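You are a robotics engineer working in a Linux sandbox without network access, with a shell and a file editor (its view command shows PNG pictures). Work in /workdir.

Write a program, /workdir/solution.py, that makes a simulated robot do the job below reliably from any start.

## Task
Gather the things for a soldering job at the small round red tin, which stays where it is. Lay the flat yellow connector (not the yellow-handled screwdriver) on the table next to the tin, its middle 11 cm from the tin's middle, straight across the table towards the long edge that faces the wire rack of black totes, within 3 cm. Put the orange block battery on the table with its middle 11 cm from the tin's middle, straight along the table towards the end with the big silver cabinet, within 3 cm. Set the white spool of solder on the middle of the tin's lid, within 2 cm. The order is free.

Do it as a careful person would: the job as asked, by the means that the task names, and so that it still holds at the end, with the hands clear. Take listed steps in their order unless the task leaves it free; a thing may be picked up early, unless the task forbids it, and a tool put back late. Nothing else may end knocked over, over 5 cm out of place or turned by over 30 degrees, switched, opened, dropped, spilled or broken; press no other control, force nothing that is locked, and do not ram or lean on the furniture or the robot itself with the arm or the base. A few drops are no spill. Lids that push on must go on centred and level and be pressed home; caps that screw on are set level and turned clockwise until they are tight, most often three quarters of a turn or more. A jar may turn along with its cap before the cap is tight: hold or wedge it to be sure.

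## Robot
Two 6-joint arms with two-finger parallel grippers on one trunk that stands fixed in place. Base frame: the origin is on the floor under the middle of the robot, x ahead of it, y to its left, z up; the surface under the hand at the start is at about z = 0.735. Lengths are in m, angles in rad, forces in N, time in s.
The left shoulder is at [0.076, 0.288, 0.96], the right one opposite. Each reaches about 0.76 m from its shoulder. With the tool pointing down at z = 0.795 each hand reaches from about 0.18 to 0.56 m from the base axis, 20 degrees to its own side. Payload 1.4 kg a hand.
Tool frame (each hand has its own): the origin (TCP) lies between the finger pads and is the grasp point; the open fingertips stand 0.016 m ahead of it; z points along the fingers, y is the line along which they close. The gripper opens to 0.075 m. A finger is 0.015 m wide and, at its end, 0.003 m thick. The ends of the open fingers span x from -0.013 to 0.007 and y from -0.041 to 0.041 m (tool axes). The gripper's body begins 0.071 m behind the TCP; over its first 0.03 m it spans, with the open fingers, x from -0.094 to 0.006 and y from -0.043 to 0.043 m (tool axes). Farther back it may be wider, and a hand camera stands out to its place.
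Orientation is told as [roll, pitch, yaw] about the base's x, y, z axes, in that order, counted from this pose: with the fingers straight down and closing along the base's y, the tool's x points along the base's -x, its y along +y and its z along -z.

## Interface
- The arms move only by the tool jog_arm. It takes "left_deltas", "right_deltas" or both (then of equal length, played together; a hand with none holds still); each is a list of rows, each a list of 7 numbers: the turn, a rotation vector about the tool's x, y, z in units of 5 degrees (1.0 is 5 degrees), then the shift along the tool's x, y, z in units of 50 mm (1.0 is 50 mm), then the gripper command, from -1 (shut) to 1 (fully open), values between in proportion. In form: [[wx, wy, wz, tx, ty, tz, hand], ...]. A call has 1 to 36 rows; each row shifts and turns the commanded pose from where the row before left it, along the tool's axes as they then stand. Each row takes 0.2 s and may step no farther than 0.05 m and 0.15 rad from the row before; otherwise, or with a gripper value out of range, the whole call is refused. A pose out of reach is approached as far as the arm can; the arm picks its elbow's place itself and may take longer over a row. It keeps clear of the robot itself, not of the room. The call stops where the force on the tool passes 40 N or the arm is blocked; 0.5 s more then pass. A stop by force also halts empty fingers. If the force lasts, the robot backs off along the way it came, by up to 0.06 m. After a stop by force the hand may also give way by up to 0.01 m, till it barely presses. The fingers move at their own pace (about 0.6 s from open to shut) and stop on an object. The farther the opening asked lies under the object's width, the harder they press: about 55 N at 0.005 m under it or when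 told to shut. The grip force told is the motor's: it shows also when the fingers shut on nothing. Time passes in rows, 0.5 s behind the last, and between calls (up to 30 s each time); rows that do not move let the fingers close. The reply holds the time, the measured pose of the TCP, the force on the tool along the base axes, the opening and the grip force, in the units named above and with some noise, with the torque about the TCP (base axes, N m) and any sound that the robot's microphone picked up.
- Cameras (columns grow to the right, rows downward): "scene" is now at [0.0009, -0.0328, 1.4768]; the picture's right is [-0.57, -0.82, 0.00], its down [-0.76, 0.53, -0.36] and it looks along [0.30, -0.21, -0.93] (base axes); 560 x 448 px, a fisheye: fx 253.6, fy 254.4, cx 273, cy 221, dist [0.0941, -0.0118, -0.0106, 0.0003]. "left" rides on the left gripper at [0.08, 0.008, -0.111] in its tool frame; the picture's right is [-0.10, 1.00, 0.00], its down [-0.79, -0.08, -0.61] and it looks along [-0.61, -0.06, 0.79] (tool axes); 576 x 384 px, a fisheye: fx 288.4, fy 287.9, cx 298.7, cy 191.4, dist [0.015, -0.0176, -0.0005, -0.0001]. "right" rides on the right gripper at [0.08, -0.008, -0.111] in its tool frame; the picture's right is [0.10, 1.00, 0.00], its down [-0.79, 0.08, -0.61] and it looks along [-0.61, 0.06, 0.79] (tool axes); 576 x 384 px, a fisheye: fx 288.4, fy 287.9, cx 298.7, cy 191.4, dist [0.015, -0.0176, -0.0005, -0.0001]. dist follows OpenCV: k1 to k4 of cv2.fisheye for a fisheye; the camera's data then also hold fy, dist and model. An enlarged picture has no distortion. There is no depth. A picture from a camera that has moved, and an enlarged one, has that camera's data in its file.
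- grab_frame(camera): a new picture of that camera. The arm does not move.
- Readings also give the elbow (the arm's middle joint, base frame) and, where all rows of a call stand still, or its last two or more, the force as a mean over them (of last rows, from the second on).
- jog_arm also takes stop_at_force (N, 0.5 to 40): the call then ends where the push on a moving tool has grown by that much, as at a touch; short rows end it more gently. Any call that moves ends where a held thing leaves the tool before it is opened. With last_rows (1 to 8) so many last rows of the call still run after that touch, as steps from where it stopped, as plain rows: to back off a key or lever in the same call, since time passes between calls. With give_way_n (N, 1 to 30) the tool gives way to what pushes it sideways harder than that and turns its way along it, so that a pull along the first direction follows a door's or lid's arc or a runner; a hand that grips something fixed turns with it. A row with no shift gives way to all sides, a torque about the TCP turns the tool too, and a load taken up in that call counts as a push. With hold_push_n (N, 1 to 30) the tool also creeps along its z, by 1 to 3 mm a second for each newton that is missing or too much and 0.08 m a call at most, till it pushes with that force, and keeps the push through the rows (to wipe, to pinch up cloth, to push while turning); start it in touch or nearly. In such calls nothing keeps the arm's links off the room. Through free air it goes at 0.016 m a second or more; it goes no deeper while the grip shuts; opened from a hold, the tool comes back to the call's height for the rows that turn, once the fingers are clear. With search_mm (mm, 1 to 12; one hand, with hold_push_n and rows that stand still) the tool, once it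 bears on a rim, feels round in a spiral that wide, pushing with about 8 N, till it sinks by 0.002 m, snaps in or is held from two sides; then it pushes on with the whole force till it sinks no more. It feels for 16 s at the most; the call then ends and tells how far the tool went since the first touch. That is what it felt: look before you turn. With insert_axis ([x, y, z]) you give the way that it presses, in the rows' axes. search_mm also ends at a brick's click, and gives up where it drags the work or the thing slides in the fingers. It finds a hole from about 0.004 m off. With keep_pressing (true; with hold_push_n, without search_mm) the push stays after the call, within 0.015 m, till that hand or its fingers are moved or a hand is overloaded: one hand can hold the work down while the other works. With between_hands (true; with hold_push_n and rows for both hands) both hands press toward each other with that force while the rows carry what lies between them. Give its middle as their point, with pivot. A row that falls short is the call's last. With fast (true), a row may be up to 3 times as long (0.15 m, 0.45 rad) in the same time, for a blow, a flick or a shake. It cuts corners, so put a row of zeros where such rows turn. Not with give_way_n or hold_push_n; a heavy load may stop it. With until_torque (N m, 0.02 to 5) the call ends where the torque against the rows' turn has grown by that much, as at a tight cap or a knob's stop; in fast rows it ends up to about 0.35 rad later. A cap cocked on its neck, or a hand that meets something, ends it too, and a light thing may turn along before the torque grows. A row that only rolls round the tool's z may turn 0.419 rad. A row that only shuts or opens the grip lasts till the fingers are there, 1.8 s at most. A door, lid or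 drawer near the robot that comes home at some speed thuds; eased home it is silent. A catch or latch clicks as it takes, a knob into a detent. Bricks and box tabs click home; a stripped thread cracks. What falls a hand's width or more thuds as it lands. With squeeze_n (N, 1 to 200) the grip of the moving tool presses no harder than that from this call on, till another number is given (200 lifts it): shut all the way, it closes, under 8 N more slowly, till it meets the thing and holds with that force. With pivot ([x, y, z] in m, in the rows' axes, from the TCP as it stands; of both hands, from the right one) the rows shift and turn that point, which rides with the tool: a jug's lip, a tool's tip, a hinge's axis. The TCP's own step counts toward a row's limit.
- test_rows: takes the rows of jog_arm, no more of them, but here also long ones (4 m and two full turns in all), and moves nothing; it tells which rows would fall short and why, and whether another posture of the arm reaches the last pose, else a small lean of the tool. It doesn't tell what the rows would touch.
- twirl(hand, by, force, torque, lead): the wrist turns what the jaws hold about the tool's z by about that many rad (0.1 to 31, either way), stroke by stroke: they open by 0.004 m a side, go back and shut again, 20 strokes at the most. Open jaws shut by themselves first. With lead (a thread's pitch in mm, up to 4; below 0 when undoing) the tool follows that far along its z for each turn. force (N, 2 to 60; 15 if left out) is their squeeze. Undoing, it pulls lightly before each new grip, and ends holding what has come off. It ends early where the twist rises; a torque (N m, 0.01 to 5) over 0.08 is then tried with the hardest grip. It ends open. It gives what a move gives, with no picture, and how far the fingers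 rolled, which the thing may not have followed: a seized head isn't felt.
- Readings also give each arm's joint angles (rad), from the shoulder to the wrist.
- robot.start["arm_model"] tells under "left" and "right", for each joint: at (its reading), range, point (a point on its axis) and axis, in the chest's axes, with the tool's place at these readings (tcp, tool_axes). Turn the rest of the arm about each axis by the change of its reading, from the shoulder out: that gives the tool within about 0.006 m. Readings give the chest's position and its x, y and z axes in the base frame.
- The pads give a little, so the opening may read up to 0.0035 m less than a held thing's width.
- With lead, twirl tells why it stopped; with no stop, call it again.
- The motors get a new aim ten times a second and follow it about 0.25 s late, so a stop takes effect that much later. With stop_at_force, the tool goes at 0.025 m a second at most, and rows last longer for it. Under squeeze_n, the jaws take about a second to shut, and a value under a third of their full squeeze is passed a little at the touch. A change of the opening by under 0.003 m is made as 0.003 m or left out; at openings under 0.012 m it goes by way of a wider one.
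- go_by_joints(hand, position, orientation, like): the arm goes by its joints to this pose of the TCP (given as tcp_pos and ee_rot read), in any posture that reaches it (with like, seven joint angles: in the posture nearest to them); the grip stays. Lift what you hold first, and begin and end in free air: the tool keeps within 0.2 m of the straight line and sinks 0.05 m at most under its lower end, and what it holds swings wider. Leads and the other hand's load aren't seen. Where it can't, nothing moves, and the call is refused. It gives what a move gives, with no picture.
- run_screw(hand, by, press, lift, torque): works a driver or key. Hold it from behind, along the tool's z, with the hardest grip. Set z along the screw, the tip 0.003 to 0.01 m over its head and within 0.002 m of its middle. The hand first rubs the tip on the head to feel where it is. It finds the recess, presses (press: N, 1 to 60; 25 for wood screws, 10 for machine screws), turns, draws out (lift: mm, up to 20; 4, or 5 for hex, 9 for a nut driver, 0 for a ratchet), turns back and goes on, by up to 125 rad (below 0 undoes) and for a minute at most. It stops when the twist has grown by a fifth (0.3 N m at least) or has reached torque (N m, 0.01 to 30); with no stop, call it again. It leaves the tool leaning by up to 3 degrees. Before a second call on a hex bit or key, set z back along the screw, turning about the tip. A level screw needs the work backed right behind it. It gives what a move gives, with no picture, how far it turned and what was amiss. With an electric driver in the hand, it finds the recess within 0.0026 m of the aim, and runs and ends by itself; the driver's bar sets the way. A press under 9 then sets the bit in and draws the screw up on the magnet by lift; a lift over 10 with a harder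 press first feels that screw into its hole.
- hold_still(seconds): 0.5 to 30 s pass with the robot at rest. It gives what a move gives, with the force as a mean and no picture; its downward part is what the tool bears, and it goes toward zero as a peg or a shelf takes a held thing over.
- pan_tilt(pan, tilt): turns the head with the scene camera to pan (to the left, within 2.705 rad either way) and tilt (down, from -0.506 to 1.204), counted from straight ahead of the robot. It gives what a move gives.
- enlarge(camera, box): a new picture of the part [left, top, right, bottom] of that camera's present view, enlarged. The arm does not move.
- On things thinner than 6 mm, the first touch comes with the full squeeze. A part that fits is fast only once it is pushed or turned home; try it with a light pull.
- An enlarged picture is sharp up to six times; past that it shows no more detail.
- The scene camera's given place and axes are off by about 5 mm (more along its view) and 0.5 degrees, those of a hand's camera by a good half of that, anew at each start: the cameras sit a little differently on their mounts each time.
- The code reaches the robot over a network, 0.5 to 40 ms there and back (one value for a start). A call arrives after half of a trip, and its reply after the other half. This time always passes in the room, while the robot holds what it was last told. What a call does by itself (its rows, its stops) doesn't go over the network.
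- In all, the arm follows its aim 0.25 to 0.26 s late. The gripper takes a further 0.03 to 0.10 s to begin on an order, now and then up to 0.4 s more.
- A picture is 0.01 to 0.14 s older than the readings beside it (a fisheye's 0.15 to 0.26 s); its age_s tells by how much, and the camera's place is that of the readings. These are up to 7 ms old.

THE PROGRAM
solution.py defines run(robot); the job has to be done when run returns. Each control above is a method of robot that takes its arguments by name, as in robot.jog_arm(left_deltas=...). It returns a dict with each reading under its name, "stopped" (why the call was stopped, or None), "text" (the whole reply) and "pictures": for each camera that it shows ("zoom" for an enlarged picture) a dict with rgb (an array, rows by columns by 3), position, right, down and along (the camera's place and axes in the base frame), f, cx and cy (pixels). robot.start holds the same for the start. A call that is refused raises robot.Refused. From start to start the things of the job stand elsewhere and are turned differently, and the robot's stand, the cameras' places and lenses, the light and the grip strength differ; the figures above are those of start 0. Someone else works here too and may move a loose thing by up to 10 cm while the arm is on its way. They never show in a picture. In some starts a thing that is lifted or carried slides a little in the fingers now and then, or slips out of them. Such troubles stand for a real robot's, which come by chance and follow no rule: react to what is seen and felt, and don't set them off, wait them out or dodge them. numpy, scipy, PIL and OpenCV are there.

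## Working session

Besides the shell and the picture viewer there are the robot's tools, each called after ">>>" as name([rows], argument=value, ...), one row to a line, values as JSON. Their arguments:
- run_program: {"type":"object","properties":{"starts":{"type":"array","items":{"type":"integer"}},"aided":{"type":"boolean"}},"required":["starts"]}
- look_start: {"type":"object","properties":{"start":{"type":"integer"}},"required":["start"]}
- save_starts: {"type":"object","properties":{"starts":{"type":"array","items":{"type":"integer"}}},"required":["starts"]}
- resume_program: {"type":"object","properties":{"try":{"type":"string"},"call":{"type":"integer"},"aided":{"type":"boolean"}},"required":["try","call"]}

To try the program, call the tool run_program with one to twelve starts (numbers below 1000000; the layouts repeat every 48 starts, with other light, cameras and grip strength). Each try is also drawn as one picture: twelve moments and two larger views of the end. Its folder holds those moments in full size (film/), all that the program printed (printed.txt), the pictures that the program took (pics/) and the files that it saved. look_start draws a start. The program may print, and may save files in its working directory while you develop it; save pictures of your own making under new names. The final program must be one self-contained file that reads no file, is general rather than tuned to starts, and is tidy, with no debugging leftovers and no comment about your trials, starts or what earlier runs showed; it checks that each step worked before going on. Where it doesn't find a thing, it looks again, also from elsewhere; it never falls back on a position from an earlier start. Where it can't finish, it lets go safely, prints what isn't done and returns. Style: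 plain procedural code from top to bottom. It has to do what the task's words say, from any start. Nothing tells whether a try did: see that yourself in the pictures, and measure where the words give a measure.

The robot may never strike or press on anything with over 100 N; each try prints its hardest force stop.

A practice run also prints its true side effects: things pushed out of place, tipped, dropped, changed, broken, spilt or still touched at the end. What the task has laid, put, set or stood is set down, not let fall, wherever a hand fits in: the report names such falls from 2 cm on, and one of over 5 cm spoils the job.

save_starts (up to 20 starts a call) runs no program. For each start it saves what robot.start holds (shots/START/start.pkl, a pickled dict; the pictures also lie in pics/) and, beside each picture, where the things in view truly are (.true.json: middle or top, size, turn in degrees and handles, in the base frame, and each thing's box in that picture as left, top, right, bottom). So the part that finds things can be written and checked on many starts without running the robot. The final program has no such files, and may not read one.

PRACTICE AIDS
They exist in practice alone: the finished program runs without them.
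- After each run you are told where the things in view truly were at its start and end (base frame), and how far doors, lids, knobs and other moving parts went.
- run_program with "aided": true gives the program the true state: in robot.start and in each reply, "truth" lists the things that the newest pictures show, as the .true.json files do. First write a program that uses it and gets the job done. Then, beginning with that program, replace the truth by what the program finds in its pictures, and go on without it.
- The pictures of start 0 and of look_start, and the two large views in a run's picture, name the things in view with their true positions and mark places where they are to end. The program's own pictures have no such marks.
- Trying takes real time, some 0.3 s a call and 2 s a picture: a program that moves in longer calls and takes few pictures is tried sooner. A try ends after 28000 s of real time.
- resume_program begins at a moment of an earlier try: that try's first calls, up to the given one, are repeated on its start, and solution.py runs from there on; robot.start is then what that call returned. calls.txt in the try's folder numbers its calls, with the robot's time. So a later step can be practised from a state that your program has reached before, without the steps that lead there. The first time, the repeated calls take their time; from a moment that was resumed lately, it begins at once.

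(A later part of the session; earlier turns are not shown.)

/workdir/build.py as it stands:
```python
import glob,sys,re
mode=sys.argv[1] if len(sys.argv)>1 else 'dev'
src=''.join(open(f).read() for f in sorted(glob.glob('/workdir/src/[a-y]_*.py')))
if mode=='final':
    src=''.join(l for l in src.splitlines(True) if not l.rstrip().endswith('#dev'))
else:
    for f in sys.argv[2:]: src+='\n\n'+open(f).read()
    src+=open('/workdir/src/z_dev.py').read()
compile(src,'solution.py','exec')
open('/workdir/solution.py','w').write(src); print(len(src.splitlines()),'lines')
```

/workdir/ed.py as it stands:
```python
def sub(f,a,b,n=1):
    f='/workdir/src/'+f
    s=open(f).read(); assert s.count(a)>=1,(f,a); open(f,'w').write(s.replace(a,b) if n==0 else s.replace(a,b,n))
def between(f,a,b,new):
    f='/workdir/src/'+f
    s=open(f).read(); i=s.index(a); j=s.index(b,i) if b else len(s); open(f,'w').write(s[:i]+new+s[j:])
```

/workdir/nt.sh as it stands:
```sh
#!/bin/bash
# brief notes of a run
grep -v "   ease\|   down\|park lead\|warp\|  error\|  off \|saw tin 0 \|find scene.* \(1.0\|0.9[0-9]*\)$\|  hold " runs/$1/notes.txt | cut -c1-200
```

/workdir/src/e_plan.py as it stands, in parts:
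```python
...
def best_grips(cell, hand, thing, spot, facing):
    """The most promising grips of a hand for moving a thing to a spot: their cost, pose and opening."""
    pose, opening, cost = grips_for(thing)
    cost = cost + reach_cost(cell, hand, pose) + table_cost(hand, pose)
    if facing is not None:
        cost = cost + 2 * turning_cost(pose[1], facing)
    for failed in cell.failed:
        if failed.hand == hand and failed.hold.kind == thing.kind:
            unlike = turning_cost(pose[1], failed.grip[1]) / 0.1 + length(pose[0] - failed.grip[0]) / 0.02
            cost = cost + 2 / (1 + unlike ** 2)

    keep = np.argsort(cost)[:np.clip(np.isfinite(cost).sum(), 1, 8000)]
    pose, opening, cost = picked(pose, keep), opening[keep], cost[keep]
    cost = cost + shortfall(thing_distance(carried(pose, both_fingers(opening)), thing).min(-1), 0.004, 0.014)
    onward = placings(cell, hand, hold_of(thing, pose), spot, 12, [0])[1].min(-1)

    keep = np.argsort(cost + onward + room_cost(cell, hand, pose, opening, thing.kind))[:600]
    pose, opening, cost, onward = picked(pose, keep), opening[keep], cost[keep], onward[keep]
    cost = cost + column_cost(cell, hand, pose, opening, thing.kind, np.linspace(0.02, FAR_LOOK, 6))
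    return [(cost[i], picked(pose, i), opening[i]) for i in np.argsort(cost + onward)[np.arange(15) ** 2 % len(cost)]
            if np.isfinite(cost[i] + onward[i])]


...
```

```bash
cd /workdir && cat src/b_vision.py; ls runs | tail -20
```

```text
# ------------------------------------------------------------------ pictures

def to_pixels(camera, points):
    offset = np.asarray(points, float) - camera["position"]
    x, y, z = offset @ camera["right"], offset @ camera["down"], offset @ camera["along"]
    if camera.get("model") == "fisheye":
        radius = np.hypot(x, y) + 1e-12
        angle = np.minimum(np.arctan2(radius, z), 1.5)
        scale = angle * np.polyval([*camera["dist"][::-1], 1], angle ** 2) / radius
    else:
        scale = 1 / np.maximum(z, 1e-3)
    return np.stack([camera["cx"] + camera["f"] * x * scale,
                     camera["cy"] + camera.get("fy", camera["f"]) * y * scale], -1)


def to_rays(camera, pixels):
    pixels = np.asarray(pixels, float)
    x = (pixels[..., 0] - camera["cx"]) / camera["f"]
    y = (pixels[..., 1] - camera["cy"]) / camera.get("fy", camera["f"])
    z = np.ones_like(x)
    if camera.get("model") == "fisheye":
        radius = angle = np.hypot(x, y) + 1e-12
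        for _ in range(10):
            angle = radius / np.polyval([*camera["dist"][::-1], 1], angle ** 2)
        x, y, z = x * np.sin(angle) / radius, y * np.sin(angle) / radius, np.cos(angle)
    rays = np.stack([x, y, z], -1) @ np.array([camera["right"], camera["down"], camera["along"]])
    return rays / np.linalg.norm(rays, axis=-1, keepdims=True)


def at_height(eye, rays, height):
    """Where rays from the eye come down to a height."""
    return eye + rays * (height - eye[2]) / np.minimum(rays[..., 2:], -1e-3)


def in_view(camera, points, border=2):
    pixels = to_pixels(camera, points)
    ahead = (points - camera["position"]) @ camera["along"]
    inside = (pixels >= border) & (pixels < np.array(camera["rgb"].shape[1::-1]) - border - 1)
    return inside.all(-1) & (ahead > 0.5 * length(points - camera["position"]))


def pixel_rays(camera):
    return to_rays(camera, np.stack(np.indices(camera["rgb"].shape[:2])[::-1], -1))


def moved_camera(camera, shift, turn, pivot):
    """The camera turned about a pivot and shifted."""
    axes = {name: turn @ camera[name] for name in ("right", "down", "along")}
    return {**camera, **axes, "position": pivot + shift + turn @ (camera["position"] - pivot)}


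def top_view(views, middle, bearing, pixel, count):
    """What a camera in the place of these views would show of the table, looking straight down.

    Later views cover earlier ones. The picture's right lies along the bearing.
    """
    eye, right, down = views[0]["position"], level(bearing), level(bearing - np.pi / 2)
    top = {"position": eye, "right": right, "down": down, "along": -UP, "f": (eye[2] - TABLE) / pixel,
           "cx": count / 2 - (middle - eye) @ right / pixel, "cy": count / 2 - (middle - eye) @ down / pixel,
           "rgb": np.zeros((count, count, 3), np.uint8), "seen": np.zeros((count, count), bool)}
    top["spots"] = at_height(eye, pixel_rays(top), TABLE)
    for view in views:
        inside = in_view(view, top["spots"])
        pixels = to_pixels(view, top["spots"]).astype(np.float32)
        top["rgb"][inside] = cv2.remap(view["rgb"], pixels, None, cv2.INTER_CUBIC)[inside]
        top["seen"] |= inside
    return top


def grown(mask, pixels):
    """The mask grown by so many pixels, or shrunk if they are negative."""
    if pixels < 0:
        return ~grown(~mask, -pixels)
    return cv2.distanceTransform((~mask).astype(np.uint8), cv2.DIST_L2, 5) <= pixels


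def share(mask, region):
    """The part of a region that a mask covers."""
    return (mask & region).sum() / max(region.sum(), 1)


def silhouette(camera, parts):
    """Mask of the pixels of an undistorted picture that these convex parts cover."""
    mask = np.zeros(camera["rgb"].shape[:2], np.uint8)
    for points in parts:
        ahead = points[(points - camera["position"]) @ camera["along"] > 0.01]
        if len(ahead) > 2:
            cv2.fillConvexPoly(mask, cv2.convexHull(to_pixels(camera, ahead).round().astype(np.int32)), 1)
    return mask > 0


def shape_of(thing):
    return [part @ thing.axes.T + thing.middle for part in PARTS[thing.kind]]


def hue_strength_value(rgb):
    hsv = cv2.cvtColor(cv2.GaussianBlur(rgb.astype(np.float32) / 255, (0, 0), 0.7), cv2.COLOR_RGB2HSV)
    return (hsv[..., 0] + 180) % 360 - 180, hsv[..., 1], hsv[..., 2]


def colour_masks(rgb, kind):
    """Masks of the thing's colour. Glare and shade call for several levels."""
    hue, strength, value = hue_strength_value(rgb)
    if kind == "tin":
        red = (hue > -16) & (hue < 6.5) & (strength > 0.38) & (value > 0.1)
        return [red, red | (hue > -16) & (hue < 9) & (strength > 0.15) & (value > 0.7)]
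    if kind == "battery":
        return [(hue >= 6.5) & (hue < 26) & (strength > 0.48) & (value > 0.1)]
    if kind == "connector":
        yellow = (hue > 43) & (hue < 75) & (strength > 0.38)
        lit = yellow & (value > 0.25)
        return [lit, lit | (hue > 52) & (hue < 75) & (strength > 0.1) & (value > 0.75), yellow & (value > 0.1)]
    grey = strength < 0.22
    white = np.percentile(value * grey, 99.5)
    return [grey & (value > part * white) for part in (0.9, 0.8, 0.7, 0.6, 0.5)]


def with_black_cap(rgb, orange, hidden):
    """Masks of the battery as a whole; from straight above, its cap is all that shows."""
    value = hue_strength_value(rgb)[2]
    darks = [(value < part * np.median(value[~hidden])) & ~hidden for part in (0.4, 0.6) if not hidden.all()]
    return [ndimage.binary_fill_holes(grown(grown(orange | dark, 2), -2)) for dark in darks]


def snapped(camera, mask):
    """The mask grown or shrunk a little, so that it just covers the edge that the picture shows there."""
    if mask.all() or not mask.any():
        return mask
    reach = int(0.03 * camera["f"])
    beyond = (ndimage.distance_transform_edt(~mask) - ndimage.distance_transform_edt(mask)).round()
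    steepness = ndimage.gaussian_gradient_magnitude(np.log(camera["rgb"].mean(-1) + 10), 2)
    shifts = np.unique(beyond[np.abs(beyond) < reach])
    return beyond < shifts[np.argmax(ndimage.median(steepness, beyond, shifts))] + 4


def patches(mask, least):
    """The connected patches of a mask that have at least so many pixels, as masks."""
    count, labels, stats, _ = cv2.connectedComponentsWithStats(mask.astype(np.uint8))
    return [labels == i for i in range(1, count) if stats[i, cv2.CC_STAT_AREA] >= least]


def middle_pixel(patch):
    return np.argwhere(patch).mean(0)[::-1]


def rim_pixels(rgb, patch, holes, hidden):
    """Points on the edge round a patch, without those where a shadow or something else cuts it off."""
    rims = cv2.findContours(patch.astype(np.uint8), cv2.RETR_LIST if holes else cv2.RETR_EXTERNAL,
                            cv2.CHAIN_APPROX_NONE)[0]
    pixels = np.concatenate(rims)[:, 0]
    inner = ((pixels > 3) & (pixels < np.array(patch.shape[::-1]) - 4)).all(1)
    pixels = pixels[inner & ~grown(hidden, 2)[pixels[:, 1], pixels[:, 0]]]
    pixels = pixels[::max(1, len(pixels) // 100)]
    soft = cv2.GaussianBlur(patch.astype(np.float32), (0, 0), 1.5)
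    inward = np.stack([cv2.Sobel(soft, -1, 1, 0), cv2.Sobel(soft, -1, 0, 1)], -1)[pixels[:, 1], pixels[:, 0]]
    inward /= np.linalg.norm(inward, axis=1, keepdims=True) + 1e-9
    steps = np.linspace(-3, 3, 13)
    crossing = pixels[:, None] + steps[:, None] * inward[:, None]
    colours = np.array([ndimage.map_coordinates(plane, crossing.T[::-1], float, order=1) for plane in rgb.transpose(2, 0, 1)])
    change = (np.diff(colours, axis=1) ** 2).sum(0) ** 2 + 1e-9
    pixels = pixels + ((steps[1:] - 0.25) @ change / change.sum(0))[:, None] * inward
    contrast = length((colours[:, -1] - colours[:, 0]).T)
    return pixels[contrast > 8]


def outlines(camera, kind, near, within, hidden):
    """Patches of the thing's colour and of about its size near a place, with their rims as rays."""
    distance = np.linalg.norm(near - camera["position"])
    pixel = distance * ((near - camera["position"]) @ camera["along"] / distance) ** 1.5 / camera["f"]
    size = np.sort(SIZE[kind])
    found, masks = [], [("colour", mask) for mask in colour_masks(camera["rgb"], kind)]
    if kind == "battery":
        masks += [("whole", mask) for mask in with_black_cap(camera["rgb"], masks[0][1], hidden)]
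    for shows, mask in masks:
        mask = cv2.morphologyEx(mask.astype(np.uint8), cv2.MORPH_OPEN, np.ones((3, 3), np.uint8))
        for patch in patches(mask, 0.2 * size[0] * size[1] / pixel ** 2):
            close = length(camera["position"] + distance * to_rays(camera, middle_pixel(patch)) - near) < within
            new = all((patch ^ other.patch).sum() > 0.02 * patch.sum() for other in found)
            if close and new and patch.sum() * pixel ** 2 < 3 * size[1] * size[2]:
                rim = to_rays(camera, rim_pixels(camera["rgb"], patch, kind == "spool", hidden))
                found.append(SimpleNamespace(camera=camera, patch=patch, shows=shows, hidden=hidden, rim=rim))
    return [outline for outline in found if len(outline.rim) > 20]


def edge_outlines(camera, thing, hidden):
    """The sharp edges round where a thing should be, as one outline; they last where a shadow spoils its colour."""
    near = grown(silhouette(camera, shape_of(thing)), 0.08 * camera["f"])
    edges = (cv2.Canny(cv2.GaussianBlur(camera["rgb"], (0, 0), 1.5), 8, 24, L2gradient=True) > 0) & near & ~hidden
    rim = to_rays(camera, np.argwhere(edges)[::6, ::-1])
    return [SimpleNamespace(camera=camera, patch=edges, shows="edges", hidden=hidden, rim=rim)] * (len(rim) > 20)


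# --------------------------------------------------- fitting shapes to rims

def rim_gaps(eye, rim, thing):
    """For each outline that the thing shows, how far outside of it each ray passes."""
    ahead = thing.middle - eye
    distance = np.linalg.norm(ahead)
    across = np.cross(ahead, [0.31, 0.83, 0.46])
    view = np.stack([across, np.cross(ahead, across), ahead], 1)
    view /= np.linalg.norm(view, axis=0)
    seen = rim @ view
    seen = distance * seen[:, :2] / seen[:, 2:]
    gaps = []
    for part in PARTS[thing.kind]:
        points = (part @ thing.axes.T + ahead) @ view
        points = distance * points[:, :2] / np.maximum(points[:, 2:], 1e-3)
        hull = points[cv2.convexHull((1000 * points).astype(np.float32), returnPoints=False)[:, 0]]
        normals = (np.roll(hull, -1, 0) - hull)[:, ::-1] * [1, -1]
        normals /= np.linalg.norm(normals, axis=1, keepdims=True) + 1e-12
        gaps.append((seen @ normals.T - (hull * normals).sum(1)).max(1))
    if thing.kind in ROUND:
        joint, facing = np.minimum(*gaps[:2]), gaps[int(ahead @ thing.axes[:, 2] > 0)]
        gaps = [joint] if thing.kind == "tin" else [joint, facing, gaps[2]]
    return np.array(gaps)


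def best_fit(gaps_for, spread, start=None, scales=(0.008, 0.003, 0.001, 0.0005)):
    """The values, expected within their spread of zero, that lay the outlines on the rims.

    gaps_for(values) gives a list of rim_gaps. Rays that fit no outline count less and less.
    """
    spread = np.array(spread, float)
    values = np.zeros(len(spread)) if start is None else np.array(start, float)
    for scale in np.repeat(scales, 4):
        parts = [np.abs(gaps).argmin(0) for gaps in gaps_for(values)]

        def misses(trial):
            return np.concatenate([gaps[part, np.arange(len(part))] for gaps, part in zip(gaps_for(trial), parts)])

        miss = misses(values)
        slopes = np.array([misses(values + step) - miss for step in 1e-4 * np.eye(len(values))]) / 1e-4
        weighted = slopes * 0.3 * scale ** 2 / (scale ** 2 + 0.5 * miss ** 2) ** 2
        values = values - np.linalg.solve(weighted @ slopes.T + np.diag(spread ** -2),
                                          weighted @ miss + values / spread ** 2)
    return values


def expected_patch(outline, thing):
    """The mask that a thing would give in the place of an outline's patch."""
    camera, parts = outline.camera, shape_of(thing)
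    expected = whole = silhouette(camera, parts[:2])
    above = (camera["position"] - thing.middle) @ thing.axes[:, 2]
    if thing.kind == "spool":
        expected = silhouette(camera, [parts[int(above < 0)]]) & ~silhouette(camera, parts[2:])
    elif thing.kind == "battery" and outline.shows == "colour" and above > SIZE["battery"][2] / 2:
        expected = whole & ~silhouette(camera, parts[1:])
    if outline.shows == "edges":
        return (whole & ~grown(whole, -1)) | (expected & ~grown(expected, -1))
    return expected


def match(outline, thing, strictness=2.0):
    """From 0 to 1: how well a thing explains an outline. The strictness tells how much a missing part counts."""
    covered = share(grown(outline.patch, 3), expected_patch(outline, thing) & ~outline.hidden)
    if outline.shows == "edges":
        return 0.85 * covered ** 2
    fitting = (np.abs(rim_gaps(outline.camera["position"], outline.rim, thing)).min(0) < 0.0012).mean()
    inside = share(grown(silhouette(outline.camera, shape_of(thing)), 2), outline.patch)
    return fitting * inside * covered ** strictness


def likeliest_ray(outline, thing):
    """The ray to the thing's middle if it is moved across the picture to where it best overlaps the patch."""
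    weights = np.where(grown(outline.patch, 2), 1, np.where(outline.hidden, 0, -0.5))[::3, ::3]
    overlap = signal.correlate(weights, 1.0 * expected_patch(outline, thing)[::3, ::3], method="fft")
    shift = np.array(np.unravel_index(overlap.argmax(), overlap.shape)) - weights.shape + 1
    return to_rays(outline.camera, to_pixels(outline.camera, thing.middle) + 3 * shift[::-1])


def shifted(thing, values):
    """The thing slid along the table by two values and turned by the third."""
    return new_thing(thing.kind, thing.middle + [values[0], values[1], 0], turned("z", values[2]) @ thing.axes)


def resting_fit(outline, kind, ground):
    """The thing at rest on a level ground that best explains an outline, and how well it does."""
    eye = outline.camera["position"]
    best = (0.0, None)
    for rest in RESTS[kind]:
        thing = new_thing(kind, np.zeros(3), rest)
        height = ground + extent(thing, UP) / 2
        thing.middle = at_height(eye, to_rays(outline.camera, middle_pixel(outline.patch)), height)
        count = 1 if kind in ROUND and upright(thing) else 4 if upright(thing) else 8
        for angle in np.arange(count) * np.pi / 4:
            first = shifted(thing, [0, 0, angle])
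            first.middle = at_height(eye, likeliest_ray(outline, first), height)
            values = best_fit(lambda trial: [rim_gaps(eye, outline.rim, shifted(first, trial))], [0.03, 0.03, 1],
                              scales=(0.004, 0.002, 0.001, 0.0005))
            fitted = shifted(first, values)
            score = match(outline, fitted) - (0 if upright(thing) else 0.12)
            if score > best[0]:
                best = (score, fitted)
        if best[0] > 0.85:
            break
    return best
020_start76
020_start77
020_start83
021_start76
022_start76
023_start54
024_start62
025_start62
026_start62
027_start52
027_start54
027_start58
027_start62
027_start69
027_start76
028_start54
029_start54
030_start100
030_start124
030_start54
```

```bash
cd /workdir && python - <<'E'
from ed import *
sub('e_plan.py','cost = cost + 2 / (1 + unlike ** 2)','cost = cost + 0.6 + 2 / (1 + unlike ** 2)')
E
python build.py dev
```

```text
1682 lines
```

>>> run_program(starts=[96,99,104,105,107,112,113,115,116,118])

```text
start 96: the program ran to its end; ended at 331 s after 215 calls; force stops 0; side effects: none; picture: runs/031_start96/film.png
truly, at the start (base frame, m): thermocouple connector middle [0.714, -0.005, 0.746], turned -104.0 degrees; work table top [0.59, -0.2, 0.735], turned -90.0 degrees; block battery middle [0.45, -0.018, 0.759], turned 42.0 degrees; solder spool middle [0.308, -0.093, 0.75], turned -155.0 degrees; flux tin lid middle [0.41, -0.1, 0.788], turned -90.0 degrees; flux tin middle [0.41, -0.1, 0.763], turned -90.0 degrees; rubber grommet middle [0.379, 0.275, 0.738], turned -90.0 degrees; splice connector middle [0.325, 0.32, 0.74], turned -70.0 degrees; data plug middle [0.526, 0.235, 0.739], turned -90.0 degrees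; usb cable middle [0.461, 0.325, 0.737]; power adapter middle [0.606, 0.052, 0.749], turned 60.0 degrees; motor connector middle [0.525, -0.314, 0.745], turned -90.0 degrees; laptop lid middle [0.408, 0.467, 0.871], turned to 107.0 degrees (shut 0.0, open 135.0); stepper motor middle [0.63, -0.055, 0.764], turned -80.0 degrees; blower rotor middle [0.225, 0.442, 1.144], turned to 0.0 degrees (shut 0.0, open 360.0); usb plug middle [0.658, 0.11, 0.738], turned -80.0 degrees
truly, at the end (base frame, m): thermocouple connector middle [0.518, -0.096, 0.746], turned -155.0 degrees; work table top [0.59, -0.2, 0.735], turned -90.0 degrees; block battery middle [0.413, -0.21, 0.759], turned 40.0 degrees; solder spool middle [0.412, -0.099, 0.81], turned -152.0 degrees; flux tin lid middle [0.41, -0.1, 0.788], turned -90.0 degrees; blower rotor middle [0.225, 0.442, 1.144], turned to 0.0 degrees (shut 0.0, open 360.0)
truly, parts that move: laptop lid turns from 0 (shut) to 135 (open) degrees: 107 at the start, 107 to 107 on the way, 107 at the end; blower rotor turns from 0 (shut) to 360 (open) degrees: 0 at the start, 0 to 0 on the way, 0 at the end; carton lid turns from 0 (shut) to 150 (open) degrees: -0 at the start, -0 to -0 on the way, -0 at the end
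The connector, the battery and the spool are in place.

start 99: the program ran to its end; ended at 339 s after 215 calls; force stops 0; side effects: none; picture: runs/031_start99/film.png
truly, at the start (base frame, m): thermocouple connector middle [0.731, 0.093, 0.746], turned -104.0 degrees; work table top [0.59, -0.1, 0.735], turned -90.0 degrees; block battery middle [0.369, 0.072, 0.759], turned -110.0 degrees; solder spool middle [0.276, -0.076, 0.75], turned -142.0 degrees; flux tin lid middle [0.41, 0.0, 0.788], turned -90.0 degrees; flux tin middle [0.41, 0.0, 0.763], turned -90.0 degrees; motor connector middle [0.525, -0.214, 0.745], turned -90.0 degrees; rubber grommet middle [0.379, 0.375, 0.738], turned -90.0 degrees; stepper motor middle [0.63, 0.045, 0.764], turned -80.0 degrees; splice connector middle [0.325, 0.42, 0.74], turned -70.0 degrees; screwdriver middle [0.639, -0.303, 0.747], turned -160.0 degrees; data plug middle [0.526, 0.335, 0.739], turned -90.0 degrees; power adapter middle [0.606, 0.152, 0.749], turned 60.0 degrees; usb cable middle [0.461, 0.425, 0.737]; carton lid middle [0.624, -0.452, 0.77], turned to -0.0 degrees (shut 0.0, open 150.0)
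truly, at the end (base frame, m): thermocouple connector middle [0.53, -0.015, 0.746], turned -159.0 degrees; work table top [0.59, -0.1, 0.735], turned -90.0 degrees; block battery middle [0.409, -0.11, 0.759], turned -120.0 degrees; solder spool middle [0.412, 0.0, 0.81], turned -139.0 degrees; flux tin lid middle [0.41, 0.0, 0.788], turned -90.0 degrees
truly, parts that move: carton lid turns from 0 (shut) to 150 (open) degrees: -0 at the start, -0 to -0 on the way, -0 at the end
The connector, the battery and the spool are in place.

start 104: the program ran to its end; ended at 397 s after 252 calls; force stops 0; side effects: none; picture: runs/031_start104/film.png
truly, at the start (base frame, m): thermocouple connector middle [0.515, 0.612, 0.746], turned -59.0 degrees; work table top [0.594, 0.311, 0.735], turned -45.0 degrees; block battery middle [0.366, 0.345, 0.759], turned -73.0 degrees; solder spool middle [0.441, 0.082, 0.75], turned 79.0 degrees; flux tin lid middle [0.396, 0.255, 0.788], turned -45.0 degrees; laptop lid middle [-0.006, 0.654, 0.871], turned to 107.0 degrees (shut 0.0, open 135.0); data plug middle [0.241, 0.573, 0.739], turned -45.0 degrees; usb cable middle [0.131, 0.591, 0.737]; laptop middle [0.109, 0.758, 0.744], turned -48.0 degrees; usb plug middle [0.422, 0.579, 0.738], turned -35.0 degrees; flux tin middle [0.396, 0.255, 0.763], turned -45.0 degrees; power adapter middle [0.427, 0.5, 0.749], turned 105.0 degrees; usb plug middle [-0.091, 0.749, 0.738], turned 125.0 degrees; blower rotor middle [-0.118, 0.507, 1.144], turned to 0.0 degrees (shut 0.0, open 360.0); blower stand middle [-0.178, 0.513, 0.948], turned -45.0 degrees; stepper motor middle [0.52, 0.442, 0.764], turned -35.0 degrees
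truly, at the end (base frame, m): thermocouple connector middle [0.476, 0.339, 0.746], turned -63.0 degrees; work table top [0.594, 0.311, 0.735], turned -45.0 degrees; block battery middle [0.477, 0.177, 0.759], turned -71.0 degrees; solder spool middle [0.398, 0.265, 0.81], turned 77.0 degrees; flux tin lid middle [0.396, 0.255, 0.788], turned -45.0 degrees
truly, parts that move: laptop lid turns from 0 (shut) to 135 (open) degrees: 107 at the start, 107 to 107 on the way, 107 at the end; blower rotor turns from 0 (shut) to 360 (open) degrees: 0 at the start, 0 to 0 on the way, 0 at the end; carton lid turns from 0 (shut) to 150 (open) degrees: -0 at the start, -0 to -0 on the way, -0 at the end
Setback: stopped in row 4 (left hand): the held thing left the tool; the commanded pose is now the measured one.
The connector, the battery and the spool are in place.

start 105: the program ran to its end; ended at 329 s after 215 calls; force stops 0; side effects: none; picture: runs/031_start105/film.png
truly, at the start (base frame, m): thermocouple connector middle [0.529, 0.553, 0.746], turned -59.0 degrees; work table top [0.559, 0.276, 0.735], turned -45.0 degrees; block battery middle [0.294, 0.252, 0.759], turned -137.0 degrees; solder spool middle [0.362, 0.03, 0.75], turned 154.0 degrees; flux tin lid middle [0.361, 0.219, 0.788], turned -45.0 degrees; data plug middle [0.205, 0.538, 0.739], turned -45.0 degrees; usb cable middle [0.096, 0.555, 0.737]; laptop lid middle [-0.042, 0.618, 0.871], turned to 107.0 degrees (shut 0.0, open 135.0); laptop middle [0.074, 0.722, 0.744], turned -48.0 degrees; flux tin middle [0.361, 0.219, 0.763], turned -45.0 degrees; usb plug middle [0.387, 0.543, 0.738], turned -35.0 degrees; power adapter middle [0.391, 0.465, 0.749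], turned 105.0 degrees; motor connector middle [0.593, 0.149, 0.745], turned -45.0 degrees; stepper motor middle [0.484, 0.407, 0.764], turned -35.0 degrees; blower rotor middle [-0.154, 0.472, 1.144], turned to 0.0 degrees (shut 0.0, open 360.0); blower stand middle [-0.214, 0.478, 0.948], turned -45.0 degrees
truly, at the end (base frame, m): thermocouple connector middle [0.444, 0.3, 0.746], turned -59.0 degrees; work table top [0.559, 0.276, 0.735], turned -45.0 degrees; block battery middle [0.439, 0.142, 0.759], turned -141.0 degrees; solder spool middle [0.363, 0.219, 0.81], turned 153.0 degrees; flux tin lid middle [0.361, 0.219, 0.788], turned -45.0 degrees
truly, parts that move: laptop lid turns from 0 (shut) to 135 (open) degrees: 107 at the start, 107 to 107 on the way, 107 at the end; blower rotor turns from 0 (shut) to 360 (open) degrees: 0 at the start, 0 to 0 on the way, 0 at the end; carton lid turns from 0 (shut) to 150 (open) degrees: -0 at the start, -0 to -0 on the way, -0 at the end
The connector, the battery and the spool are in place.

start 107: the program ran to its end; ended at 484 s after 305 calls; force stops 0; side effects: none; picture: runs/031_start107/film.png
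truly, at the start (base frame, m): thermocouple connector middle [0.465, 0.654, 0.746], turned -59.0 degrees; work table top [0.523, 0.382, 0.735], turned -45.0 degrees; block battery middle [0.224, 0.422, 0.759], turned 68.0 degrees; solder spool middle [0.25, 0.1, 0.75], turned -80.0 degrees; flux tin lid middle [0.325, 0.325, 0.788], turned -45.0 degrees; data plug middle [0.17, 0.644, 0.739], turned -45.0 degrees; rubber grommet middle [0.038, 0.568, 0.738], turned -45.0 degrees; usb cable middle [0.061, 0.661, 0.737]; power adapter middle [0.356, 0.571, 0.749], turned 105.0 degrees; flux tin middle [0.325, 0.325, 0.763], turned -45.0 degrees; splice connector middle [-0.032, 0.562, 0.74], turned -25.0 degrees; laptop lid middle [-0.077, 0.724, 0.871], turned to 107.0 degrees (shut 0.0, open 135.0); usb plug middle [0.351, 0.649, 0.738], turned -35.0 degrees; stepper motor middle [0.449, 0.513, 0.764], turned -35.0 degrees; blower rotor middle [-0.189, 0.578, 1.144], turned to 0.0 degrees (shut 0.0, open 360.0); motor connector middle [0.558, 0.255, 0.745], turned -45.0 degrees
truly, at the end (base frame, m): thermocouple connector middle [0.408, 0.413, 0.746], turned -58.0 degrees; work table top [0.523, 0.382, 0.735], turned -45.0 degrees; block battery middle [0.401, 0.257, 0.759], turned 71.0 degrees; solder spool middle [0.326, 0.327, 0.81], turned -77.0 degrees; flux tin lid middle [0.325, 0.325, 0.788], turned -45.0 degrees
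truly, parts that move: laptop lid turns from 0 (shut) to 135 (open) degrees: 107 at the start, 107 to 107 on the way, 107 at the end; blower rotor turns from 0 (shut) to 360 (open) degrees: 0 at the start, 0 to 0 on the way, 0 at the end; carton lid turns from 0 (shut) to 150 (open) degrees: -0 at the start, -0 to -0 on the way, -0 at the end
Setback: stopped in row 9 (left hand): the held thing left the tool; the commanded pose is now the measured one.
Setback: stopped in row 5 (right hand): the held thing left the tool; the commanded pose is now the measured one.
The connector, the battery and the spool are in place.

start 112: the program ran to its end; ended at 358 s after 225 calls; force stops 0; side effects: none; picture: runs/031_start112/film.png
truly, at the start (base frame, m): thermocouple connector middle [0.544, 0.541, 0.746], turned -59.0 degrees; work table top [0.559, 0.276, 0.735], turned -45.0 degrees; block battery middle [0.235, 0.269, 0.759], turned 73.0 degrees; solder spool middle [0.421, -0.037, 0.75], turned 24.0 degrees; flux tin lid middle [0.361, 0.219, 0.788], turned -45.0 degrees; data plug middle [0.205, 0.538, 0.739], turned -45.0 degrees; usb cable middle [0.096, 0.555, 0.737]; laptop lid middle [-0.042, 0.618, 0.871], turned to 107.0 degrees (shut 0.0, open 135.0); laptop middle [0.074, 0.722, 0.744], turned -48.0 degrees; usb plug middle [0.387, 0.543, 0.738], turned -35.0 degrees; flux tin middle [0.361, 0.219, 0.763], turned -45.0 degrees; power adapter middle [0.391, 0.465, 0.749], turned 105.0 degrees; usb plug middle [-0.127, 0.714, 0.738], turned 125.0 degrees; motor connector middle [0.593, 0.149, 0.745], turned -45.0 degrees; stepper motor middle [0.484, 0.407, 0.764], turned -35.0 degrees; blower rotor middle [-0.154,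 0.472, 1.144], turned to 0.0 degrees (shut 0.0, open 360.0)
truly, at the end (base frame, m): thermocouple connector middle [0.445, 0.308, 0.746], turned -59.0 degrees; work table top [0.559, 0.276, 0.735], turned -45.0 degrees; block battery middle [0.439, 0.142, 0.759], turned 70.0 degrees; solder spool middle [0.362, 0.221, 0.81], turned 18.0 degrees; flux tin lid middle [0.361, 0.22, 0.788], turned -45.0 degrees
truly, parts that move: laptop lid turns from 0 (shut) to 135 (open) degrees: 107 at the start, 107 to 107 on the way, 107 at the end; blower rotor turns from 0 (shut) to 360 (open) degrees: 0 at the start, 0 to 0 on the way, 0 at the end; carton lid turns from 0 (shut) to 150 (open) degrees: -0 at the start, -0 to -0 on the way, -0 at the end
The connector, the battery and the spool are in place.

start 113: the simulator could not run this start; take another

start 115: the program ran to its end; ended at 322 s after 211 calls; force stops 0; side effects: none; picture: runs/031_start115/film.png
truly, at the start (base frame, m): thermocouple connector middle [0.563, 0.552, 0.746], turned -59.0 degrees; work table top [0.594, 0.311, 0.735], turned -45.0 degrees; block battery middle [0.356, 0.402, 0.759], turned -23.0 degrees; solder spool middle [0.272, 0.181, 0.75], turned 124.0 degrees; flux tin lid middle [0.396, 0.255, 0.788], turned -45.0 degrees; flux tin middle [0.396, 0.255, 0.763], turned -45.0 degrees; rubber grommet middle [0.109, 0.498, 0.738], turned -45.0 degrees; data plug middle [0.241, 0.573, 0.739], turned -45.0 degrees; splice connector middle [0.039, 0.491, 0.74], turned -25.0 degrees; power adapter middle [0.427, 0.5, 0.749], turned 105.0 degrees; usb cable middle [0.131, 0.591, 0.737]; stepper motor middle [0.52, 0.442, 0.764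], turned -35.0 degrees; usb plug middle [0.422, 0.579, 0.738], turned -35.0 degrees; laptop lid middle [-0.006, 0.654, 0.871], turned to 107.0 degrees (shut 0.0, open 135.0); blower rotor middle [-0.118, 0.507, 1.144], turned to 0.0 degrees (shut 0.0, open 360.0); motor connector middle [0.629, 0.185, 0.745], turned -45.0 degrees
truly, at the end (base frame, m): thermocouple connector middle [0.482, 0.33, 0.746], turned -111.0 degrees; work table top [0.594, 0.311, 0.735], turned -45.0 degrees; block battery middle [0.477, 0.178, 0.759], turned -21.0 degrees; solder spool middle [0.4, 0.253, 0.81], turned 124.0 degrees; flux tin lid middle [0.396, 0.255, 0.788], turned -45.0 degrees
truly, parts that move: laptop lid turns from 0 (shut) to 135 (open) degrees: 107 at the start, 107 to 107 on the way, 107 at the end; blower rotor turns from 0 (shut) to 360 (open) degrees: 0 at the start, 0 to 0 on the way, 0 at the end; carton lid turns from 0 (shut) to 150 (open) degrees: -0 at the start, -0 to -0 on the way, -0 at the end
The connector, the battery and the spool are in place.

start 116: the program ran to its end; ended at 428 s after 275 calls; force stops 0; side effects: none; picture: runs/031_start116/film.png
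truly, at the start (base frame, m): thermocouple connector middle [0.718, 0.033, 0.746], turned -104.0 degrees; work table top [0.59, -0.2, 0.735], turned -90.0 degrees; block battery middle [0.379, 0.089, 0.759], turned -32.0 degrees; solder spool middle [0.189, -0.229, 0.75], turned 46.0 degrees; flux tin lid middle [0.41, -0.1, 0.788], turned -90.0 degrees; motor connector middle [0.525, -0.314, 0.745], turned -90.0 degrees; flux tin middle [0.41, -0.1, 0.763], turned -90.0 degrees; rubber grommet middle [0.379, 0.275, 0.738], turned -90.0 degrees; splice connector middle [0.325, 0.32, 0.74], turned -70.0 degrees; data plug middle [0.526, 0.235, 0.739], turned -90.0 degrees; usb cable middle [0.461, 0.325, 0.737]; power adapter middle [0.606, 0.052, 0.749], turned 60.0 degrees; screwdriver middle [0.639, -0.403, 0.747], turned -160.0 degrees; laptop lid middle [0.408, 0.467, 0.871], turned to 107.0 degrees (shut 0.0, open 135.0); usb plug middle [0.658, 0.11, 0.738], turned -80.0 degrees; stepper motor middle [0.63, -0.055, 0.764], turned -80.0 degrees
truly, at the end (base frame, m): thermocouple connector middle [0.518, -0.104, 0.746], turned -176.0 degrees; work table top [0.59, -0.2, 0.735], turned -90.0 degrees; block battery middle [0.41, -0.212, 0.759], turned -39.0 degrees; solder spool middle [0.41, -0.1, 0.81], turned -39.0 degrees; flux tin lid middle [0.41, -0.1, 0.788], turned -90.0 degrees; blower rotor middle [0.225, 0.442, 1.144], turned to 0.0 degrees (shut 0.0, open 360.0)
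truly, parts that move: laptop lid turns from 0 (shut) to 135 (open) degrees: 107 at the start, 107 to 107 on the way, 107 at the end; carton lid turns from 0 (shut) to 150 (open) degrees: -0 at the start, -0 to -0 on the way, -0 at the end; blower rotor turns from 0 (shut) to 360 (open) degrees: 0 at the start, 0 to 0 on the way, 0 at the end
Setback: there is no room to set the connector down.
The connector, the battery and the spool are in place.

start 118: the simulator could not run this start; take another
```

```bash
cd /workdir && ./nt.sh 031_start116 | cut -c1-190 | head -60; echo; grep -n "held at\|placing\|touch\|off \|^.[0-9]*. plan" runs/031_start99/notes.txt | cut -c1-200
```

```text
[20] rack 179.2 [np.int64(0), np.int64(5868)]
[43] plan connector left cost 4.1 (place 0.5) [681.6  31.  755.7] head -15 tilt 48 bank 0 pad [-22.2  -0.    8. ] open 54 gaps [27.2 24.1 23.8] spare 6 -> [498.2 -84.9 755.7] head -60 tilt 4
[43] plan battery right cost 0.8 (place 0.1) [370.3  77.4 767. ] head 57 tilt 12 bank 0 pad [0. 0. 2.] open 56 gaps [92.4 90.1 87.3] spare 52 -> [ 398.4 -223.6  767. ] head 50 tilt 12 bank 0
[47]   saw battery (1.0, 'colour', array([-6.6, -1.1, -6.3, -0.7, -0.8,  0.2,  1.4,  0.2, -0.6]))
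[47] plan battery right cost 0.9 (place 0.1) [371.8  77.9 767.3] head 56 tilt 9 bank 0 pad [0. 0. 2.] open 56 gaps [87.6 84.8 88.5] spare 32 -> [ 398.6 -223.3  767.3] head 50 tilt 9 bank 0
[51]   saw battery (1.0, 'colour', array([ 1.4, -0.7, -0.6, -0.1,  0.1, -0. , -0.1,  0.2, -0. ]))
[55]   saw battery (1.0, 'colour', array([ 0.2, -1.4,  0.4, -0.1,  0.3,  0. , -0.4,  0.3, -0.2]))
[57]   grip 0.0251 60.1
[60]   held at [374.   78.1 781.7] yaw -34   0.93
[60]   placing 0.11 [ 396.4 -222.3  770.3] head 50 tilt 9 bank 0
[63]   saw tin (1.0, 'colour', array([-3.9, -0.8,  2.3,  0.1, -0.5,  0.7,  0. ,  0. ,  0. ]))
[65]   held at [ 396.6 -219.1  847.7] yaw -39   0.99
[65]   placing 0.06 [ 395.9 -222.2  770.1] head 50 tilt 9 bank -0
[81]   touch [-0.4 -0.3 -1.6]
[105] plan connector left cost 4.7 (place 0.4) [676.4  32.7 755.7] head -15 tilt 48 bank 0 pad [-27.7  -0.    8. ] open 54 gaps [22.4 21.3 23.8] spare 12 -> [495.4 -80.2 755.7] head -60 tilt
[108]   saw connector (0.99, 'colour', array([-1.4,  0.5, -9.6,  3.1,  3.8, -0.2,  0.3,  0.2,  1. ]))
[108] plan connector left cost 4.1 (place 0.5) [681.9  30.9 755.7] head -13 tilt 48 bank 0 pad [-22.2  -0.    8. ] open 54 gaps [23.  24.7 23.8] spare 19 -> [498.2 -85.  755.7] head -60 tilt
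[112]   saw connector (1.0, 'colour', array([ 1.1, -1.1, -3.8,  0.2,  0.1, -0. , -0.2,  0.2, -0.3]))
[117]   saw connector
[117]   unseen connector hidden
[118]   grip 0.0251 60.0
[121]   held at [705.9  26.3 764.8] yaw -14   0.91
[121]   placing 0.8 [498.9 -84.7 756. ] head -59 tilt 44 bank -1
[124]   saw tin (0.99, 'colour', array([ 2.4,  2.8, -4.6,  0.6, -1.8, -0.4,  0. ,  0. ,  0. ]))
[126]   held at [510.2 -96.1 794. ] yaw -60 LYING  0.75
[126]   placing inf [ 471.9 -109.8  751.3] head 0 tilt 84 bank -0
[126] SETBACK there is no room to set the connector down
[131] STOP left None [ 3.3 -0.9  3.6] [-15.4  10.  -30.7]
[162] plan connector left cost 6.7 (place 1.1) [683.2  23.7 755.7] head -23 tilt 48 bank 0 pad [-27.8  -0.    8. ] open 54 gaps [22.4 28.9 23.8] spare 4 -> [508.  -75.9 755.7] head -88 tilt 
[165]   saw connector (0.99, 'colour', array([ -0.7,   0.5, -10. ,   3. ,   3.8,  -0.2,   0.7,   0.2,   1. ]))
[165] plan connector left cost 5.9 (place 1.1) [683.8  23.3 755.7] head -22 tilt 48 bank 0 pad [-27.8  -0.    8. ] open 54 gaps [21.  28.7 23.8] spare 17 -> [508.  -75.9 755.7] head -88 tilt
[169]   saw connector (1.0, 'colour', array([ 1.2, -0.9, -4.1,  0.1,  0.1, -0. , -0.2,  0.2, -0.3]))
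[173]   saw connector
[173]   unseen connector hidden
[174]   grip 0.0251 59.8
[177]   held at [709.   14.7 765.8] yaw -17   0.72
[177]   placing 1.42 [509.  -81.2 759. ] head -85 tilt 46 bank -1
[180]   saw tin (1.0, 'colour', array([-0.2,  1.3, -2.3,  0.1, -1.7,  0. ,  0. ,  0. ,  0. ]))
[182]   held at [ 515.2 -114.5  850. ] yaw -78   0.82
[182]   placing 1.02 [509.1 -72.2 761.3] head -86 tilt 51 bank -1
[202]   touch [ 1.2 -0.9 -7.3]
[214] find scene connector [ 511.  -109.1  746. ] yaw 93  0.87
[226] plan spool right cost 3.0 (place 0.9) [ 180.9 -237.5  766.4] head 20 tilt -42 bank 0 pad [0. 0. 8.] open 75 gaps [26.7 55.4 21.2] spare 204 -> [ 404.  -111.2  825.4] head -60 tilt -42 
[230]   saw spool (1.0, 'colour', array([-6.1, -4.7, -7.9, -0.1, -0.1,  0.2,  1.2,  1. ,  0.2]))
[231]   saw tin
[231] plan spool right cost 3.3 (place 0.9) [ 182.2 -236.5  766.4] head 20 tilt -42 bank 0 pad [0. 0. 8.] open 75 gaps [27.9 56.3 21.2] spare 196 -> [ 404.  -111.2  825.4] head -60 tilt -42 
[236]   saw spool (1.0, 'colour', array([-1.4, -0.5, -0.2,  0.2, -0. , -0. ,  0.5,  0.1,  0.1]))
[240]   saw spool (1.0, 'colour', array([-0.7, -0.3,  0.4,  0.3, -0.2,  0. ,  0.2,  0.2, -0. ]))
[241]   grip 0.0567 59.9
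[244]   held at [ 196.9 -238.2  780.1] yaw -0   0.91
[244]   placing 0.96 [ 405.7 -109.6  824.6] head -60 tilt -41 bank 1
[248]   saw tin
[248]   unseen tin hidden
[250]   held at [ 404.1 -113.9  867.2] yaw -79   0.82
[250]   placing 0.32 [ 404.4 -107.9  824.9] head -60 tilt -41 bank 1
[265]   touch [-1.2  0.4 -1.7]
[274] find scene spool [ 403.6 -110.   809.5] yaw -1  0.85

7:[31]   off connector [209.7  93.    0. ]
8:[31]   off battery [-39.8 182.4   0. ]
9:[31]   off spool [-135.1  -75.6  -59. ]
11:[43] plan connector left cost 5.4 (place 0.8) [711.8  97.2 755.7] head -7 tilt 48 bank -10 pad [-22.2  -0.    8. ] open 54 gaps [15.1 14.8 20.1] spare 6 -> [516.4  22.7 760.3] head -52 tilt 44 bank
12:[43] plan battery left cost 0.7 (place 0.1) [374.5  73.2 765.8] head -21 tilt 24 bank 0 pad [0. 0. 2.] open 56 gaps [63.2 24.4 80.9] spare 201 -> [ 414.3 -109.3  765.8] head -20 tilt 24 bank 0
17:[48] plan battery left cost 0.8 (place 0.0) [374.5  72.6 766.1] head -20 tilt 21 bank 0 pad [0. 0. 2.] open 56 gaps [60.5 21.3 82.7] spare 196 -> [ 414.5 -109.4  766.1] head -20 tilt 21 bank 0
49:[62]   held at [375.2  73.8 789.3] yaw 71   0.88
50:[62]   placing 0.06 [ 413.4 -107.5  762.9] head -20 tilt 20 bank -0
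73:[67]   held at [ 418.5 -111.7  844.3] yaw 69   0.86
74:[67]   placing 0.19 [ 415.2 -107.4  766.1] head -29 tilt 18 bank 1
91:[82]   touch [0.3 0.1 0.1]
96:[94]   off connector [209.6  93.    0. ]
97:[94]   off battery [-1.4 -0.5  0. ]
98:[94]   off spool [-135.1  -75.3  -59. ]
100:[106] plan connector left cost 5.5 (place 0.8) [706.4  98.5 755.7] head -7 tilt 48 bank -10 pad [-27.7   0.    8. ] open 54 gaps [17.5 12.2 20.1] spare 12 -> [513.7  27.4 760.7] head -52 tilt 44 b
103:[109] plan connector left cost 5.2 (place 0.8) [709.3  99.2 755.7] head -7 tilt 48 bank -10 pad [-22.2  -0.    8. ] open 54 gaps [16.  14.  20.1] spare 20 -> [516.5  22.6 760.3] head -52 tilt 44 b
127:[124]   held at [723.1  97.  757.1] yaw -6   0.73
128:[124]   placing 0.73 [521.3  17.8 754.4] head -61 tilt 48 bank -2
138:[128]   held at [530.4   1.  851.9] yaw -61   0.48
139:[128]   placing 0.51 [524.4  18.3 760.5] head -69 tilt 49 bank -0
158:[145]   touch [ 2.5 -1.4 -3. ]
163:[156]   off connector [  8.5 -10.7   0. ]
164:[156]   off battery [-1.5 -0.7  0. ]
165:[156]   off spool [-135.1  -75.3  -59. ]
167:[168] plan spool left cost 1.4 (place 0.2) [283.7 -72.3 761.5] head -60 tilt 12 bank 0 pad [0. 0. 5.] open 75 gaps [56.5 19.  81.8] spare 106 -> [418.5   2.9 820.5] head -57 tilt 12 bank 0
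172:[173] plan spool left cost 1.5 (place 0.2) [282.9 -70.2 761.5] head -60 tilt 12 bank 0 pad [0. 0. 5.] open 75 gaps [55.8 17.6 81.8] spare 109 -> [418.5   2.8 820.5] head -57 tilt 12 bank 0
212:[186]   held at [282.5 -67.3 775.4] yaw -3   0.81
213:[186]   placing 0.32 [419.5   2.4 819.6] head -56 tilt 11 bank -0
236:[191]   held at [420.   -4.2 856.6] yaw -0   0.4
237:[191]   placing 0.3 [419.5   2.4 819.6] head -56 tilt 11 bank -0
253:[205]   touch [0.8 0.3 2.2]
257:[216]   off connector [  8.5 -10.4   0. ]
258:[216]   off battery [-1.7 -0.6  0. ]
259:[216]   off spool [ 2.1 -0.9  0. ]
260:[216]   off connector [  8.5 -10.4   0. ]
261:[216]   off battery [-1.7 -0.6  0. ]
262:[216]   off spool [ 2.1 -0.9  0. ]
```

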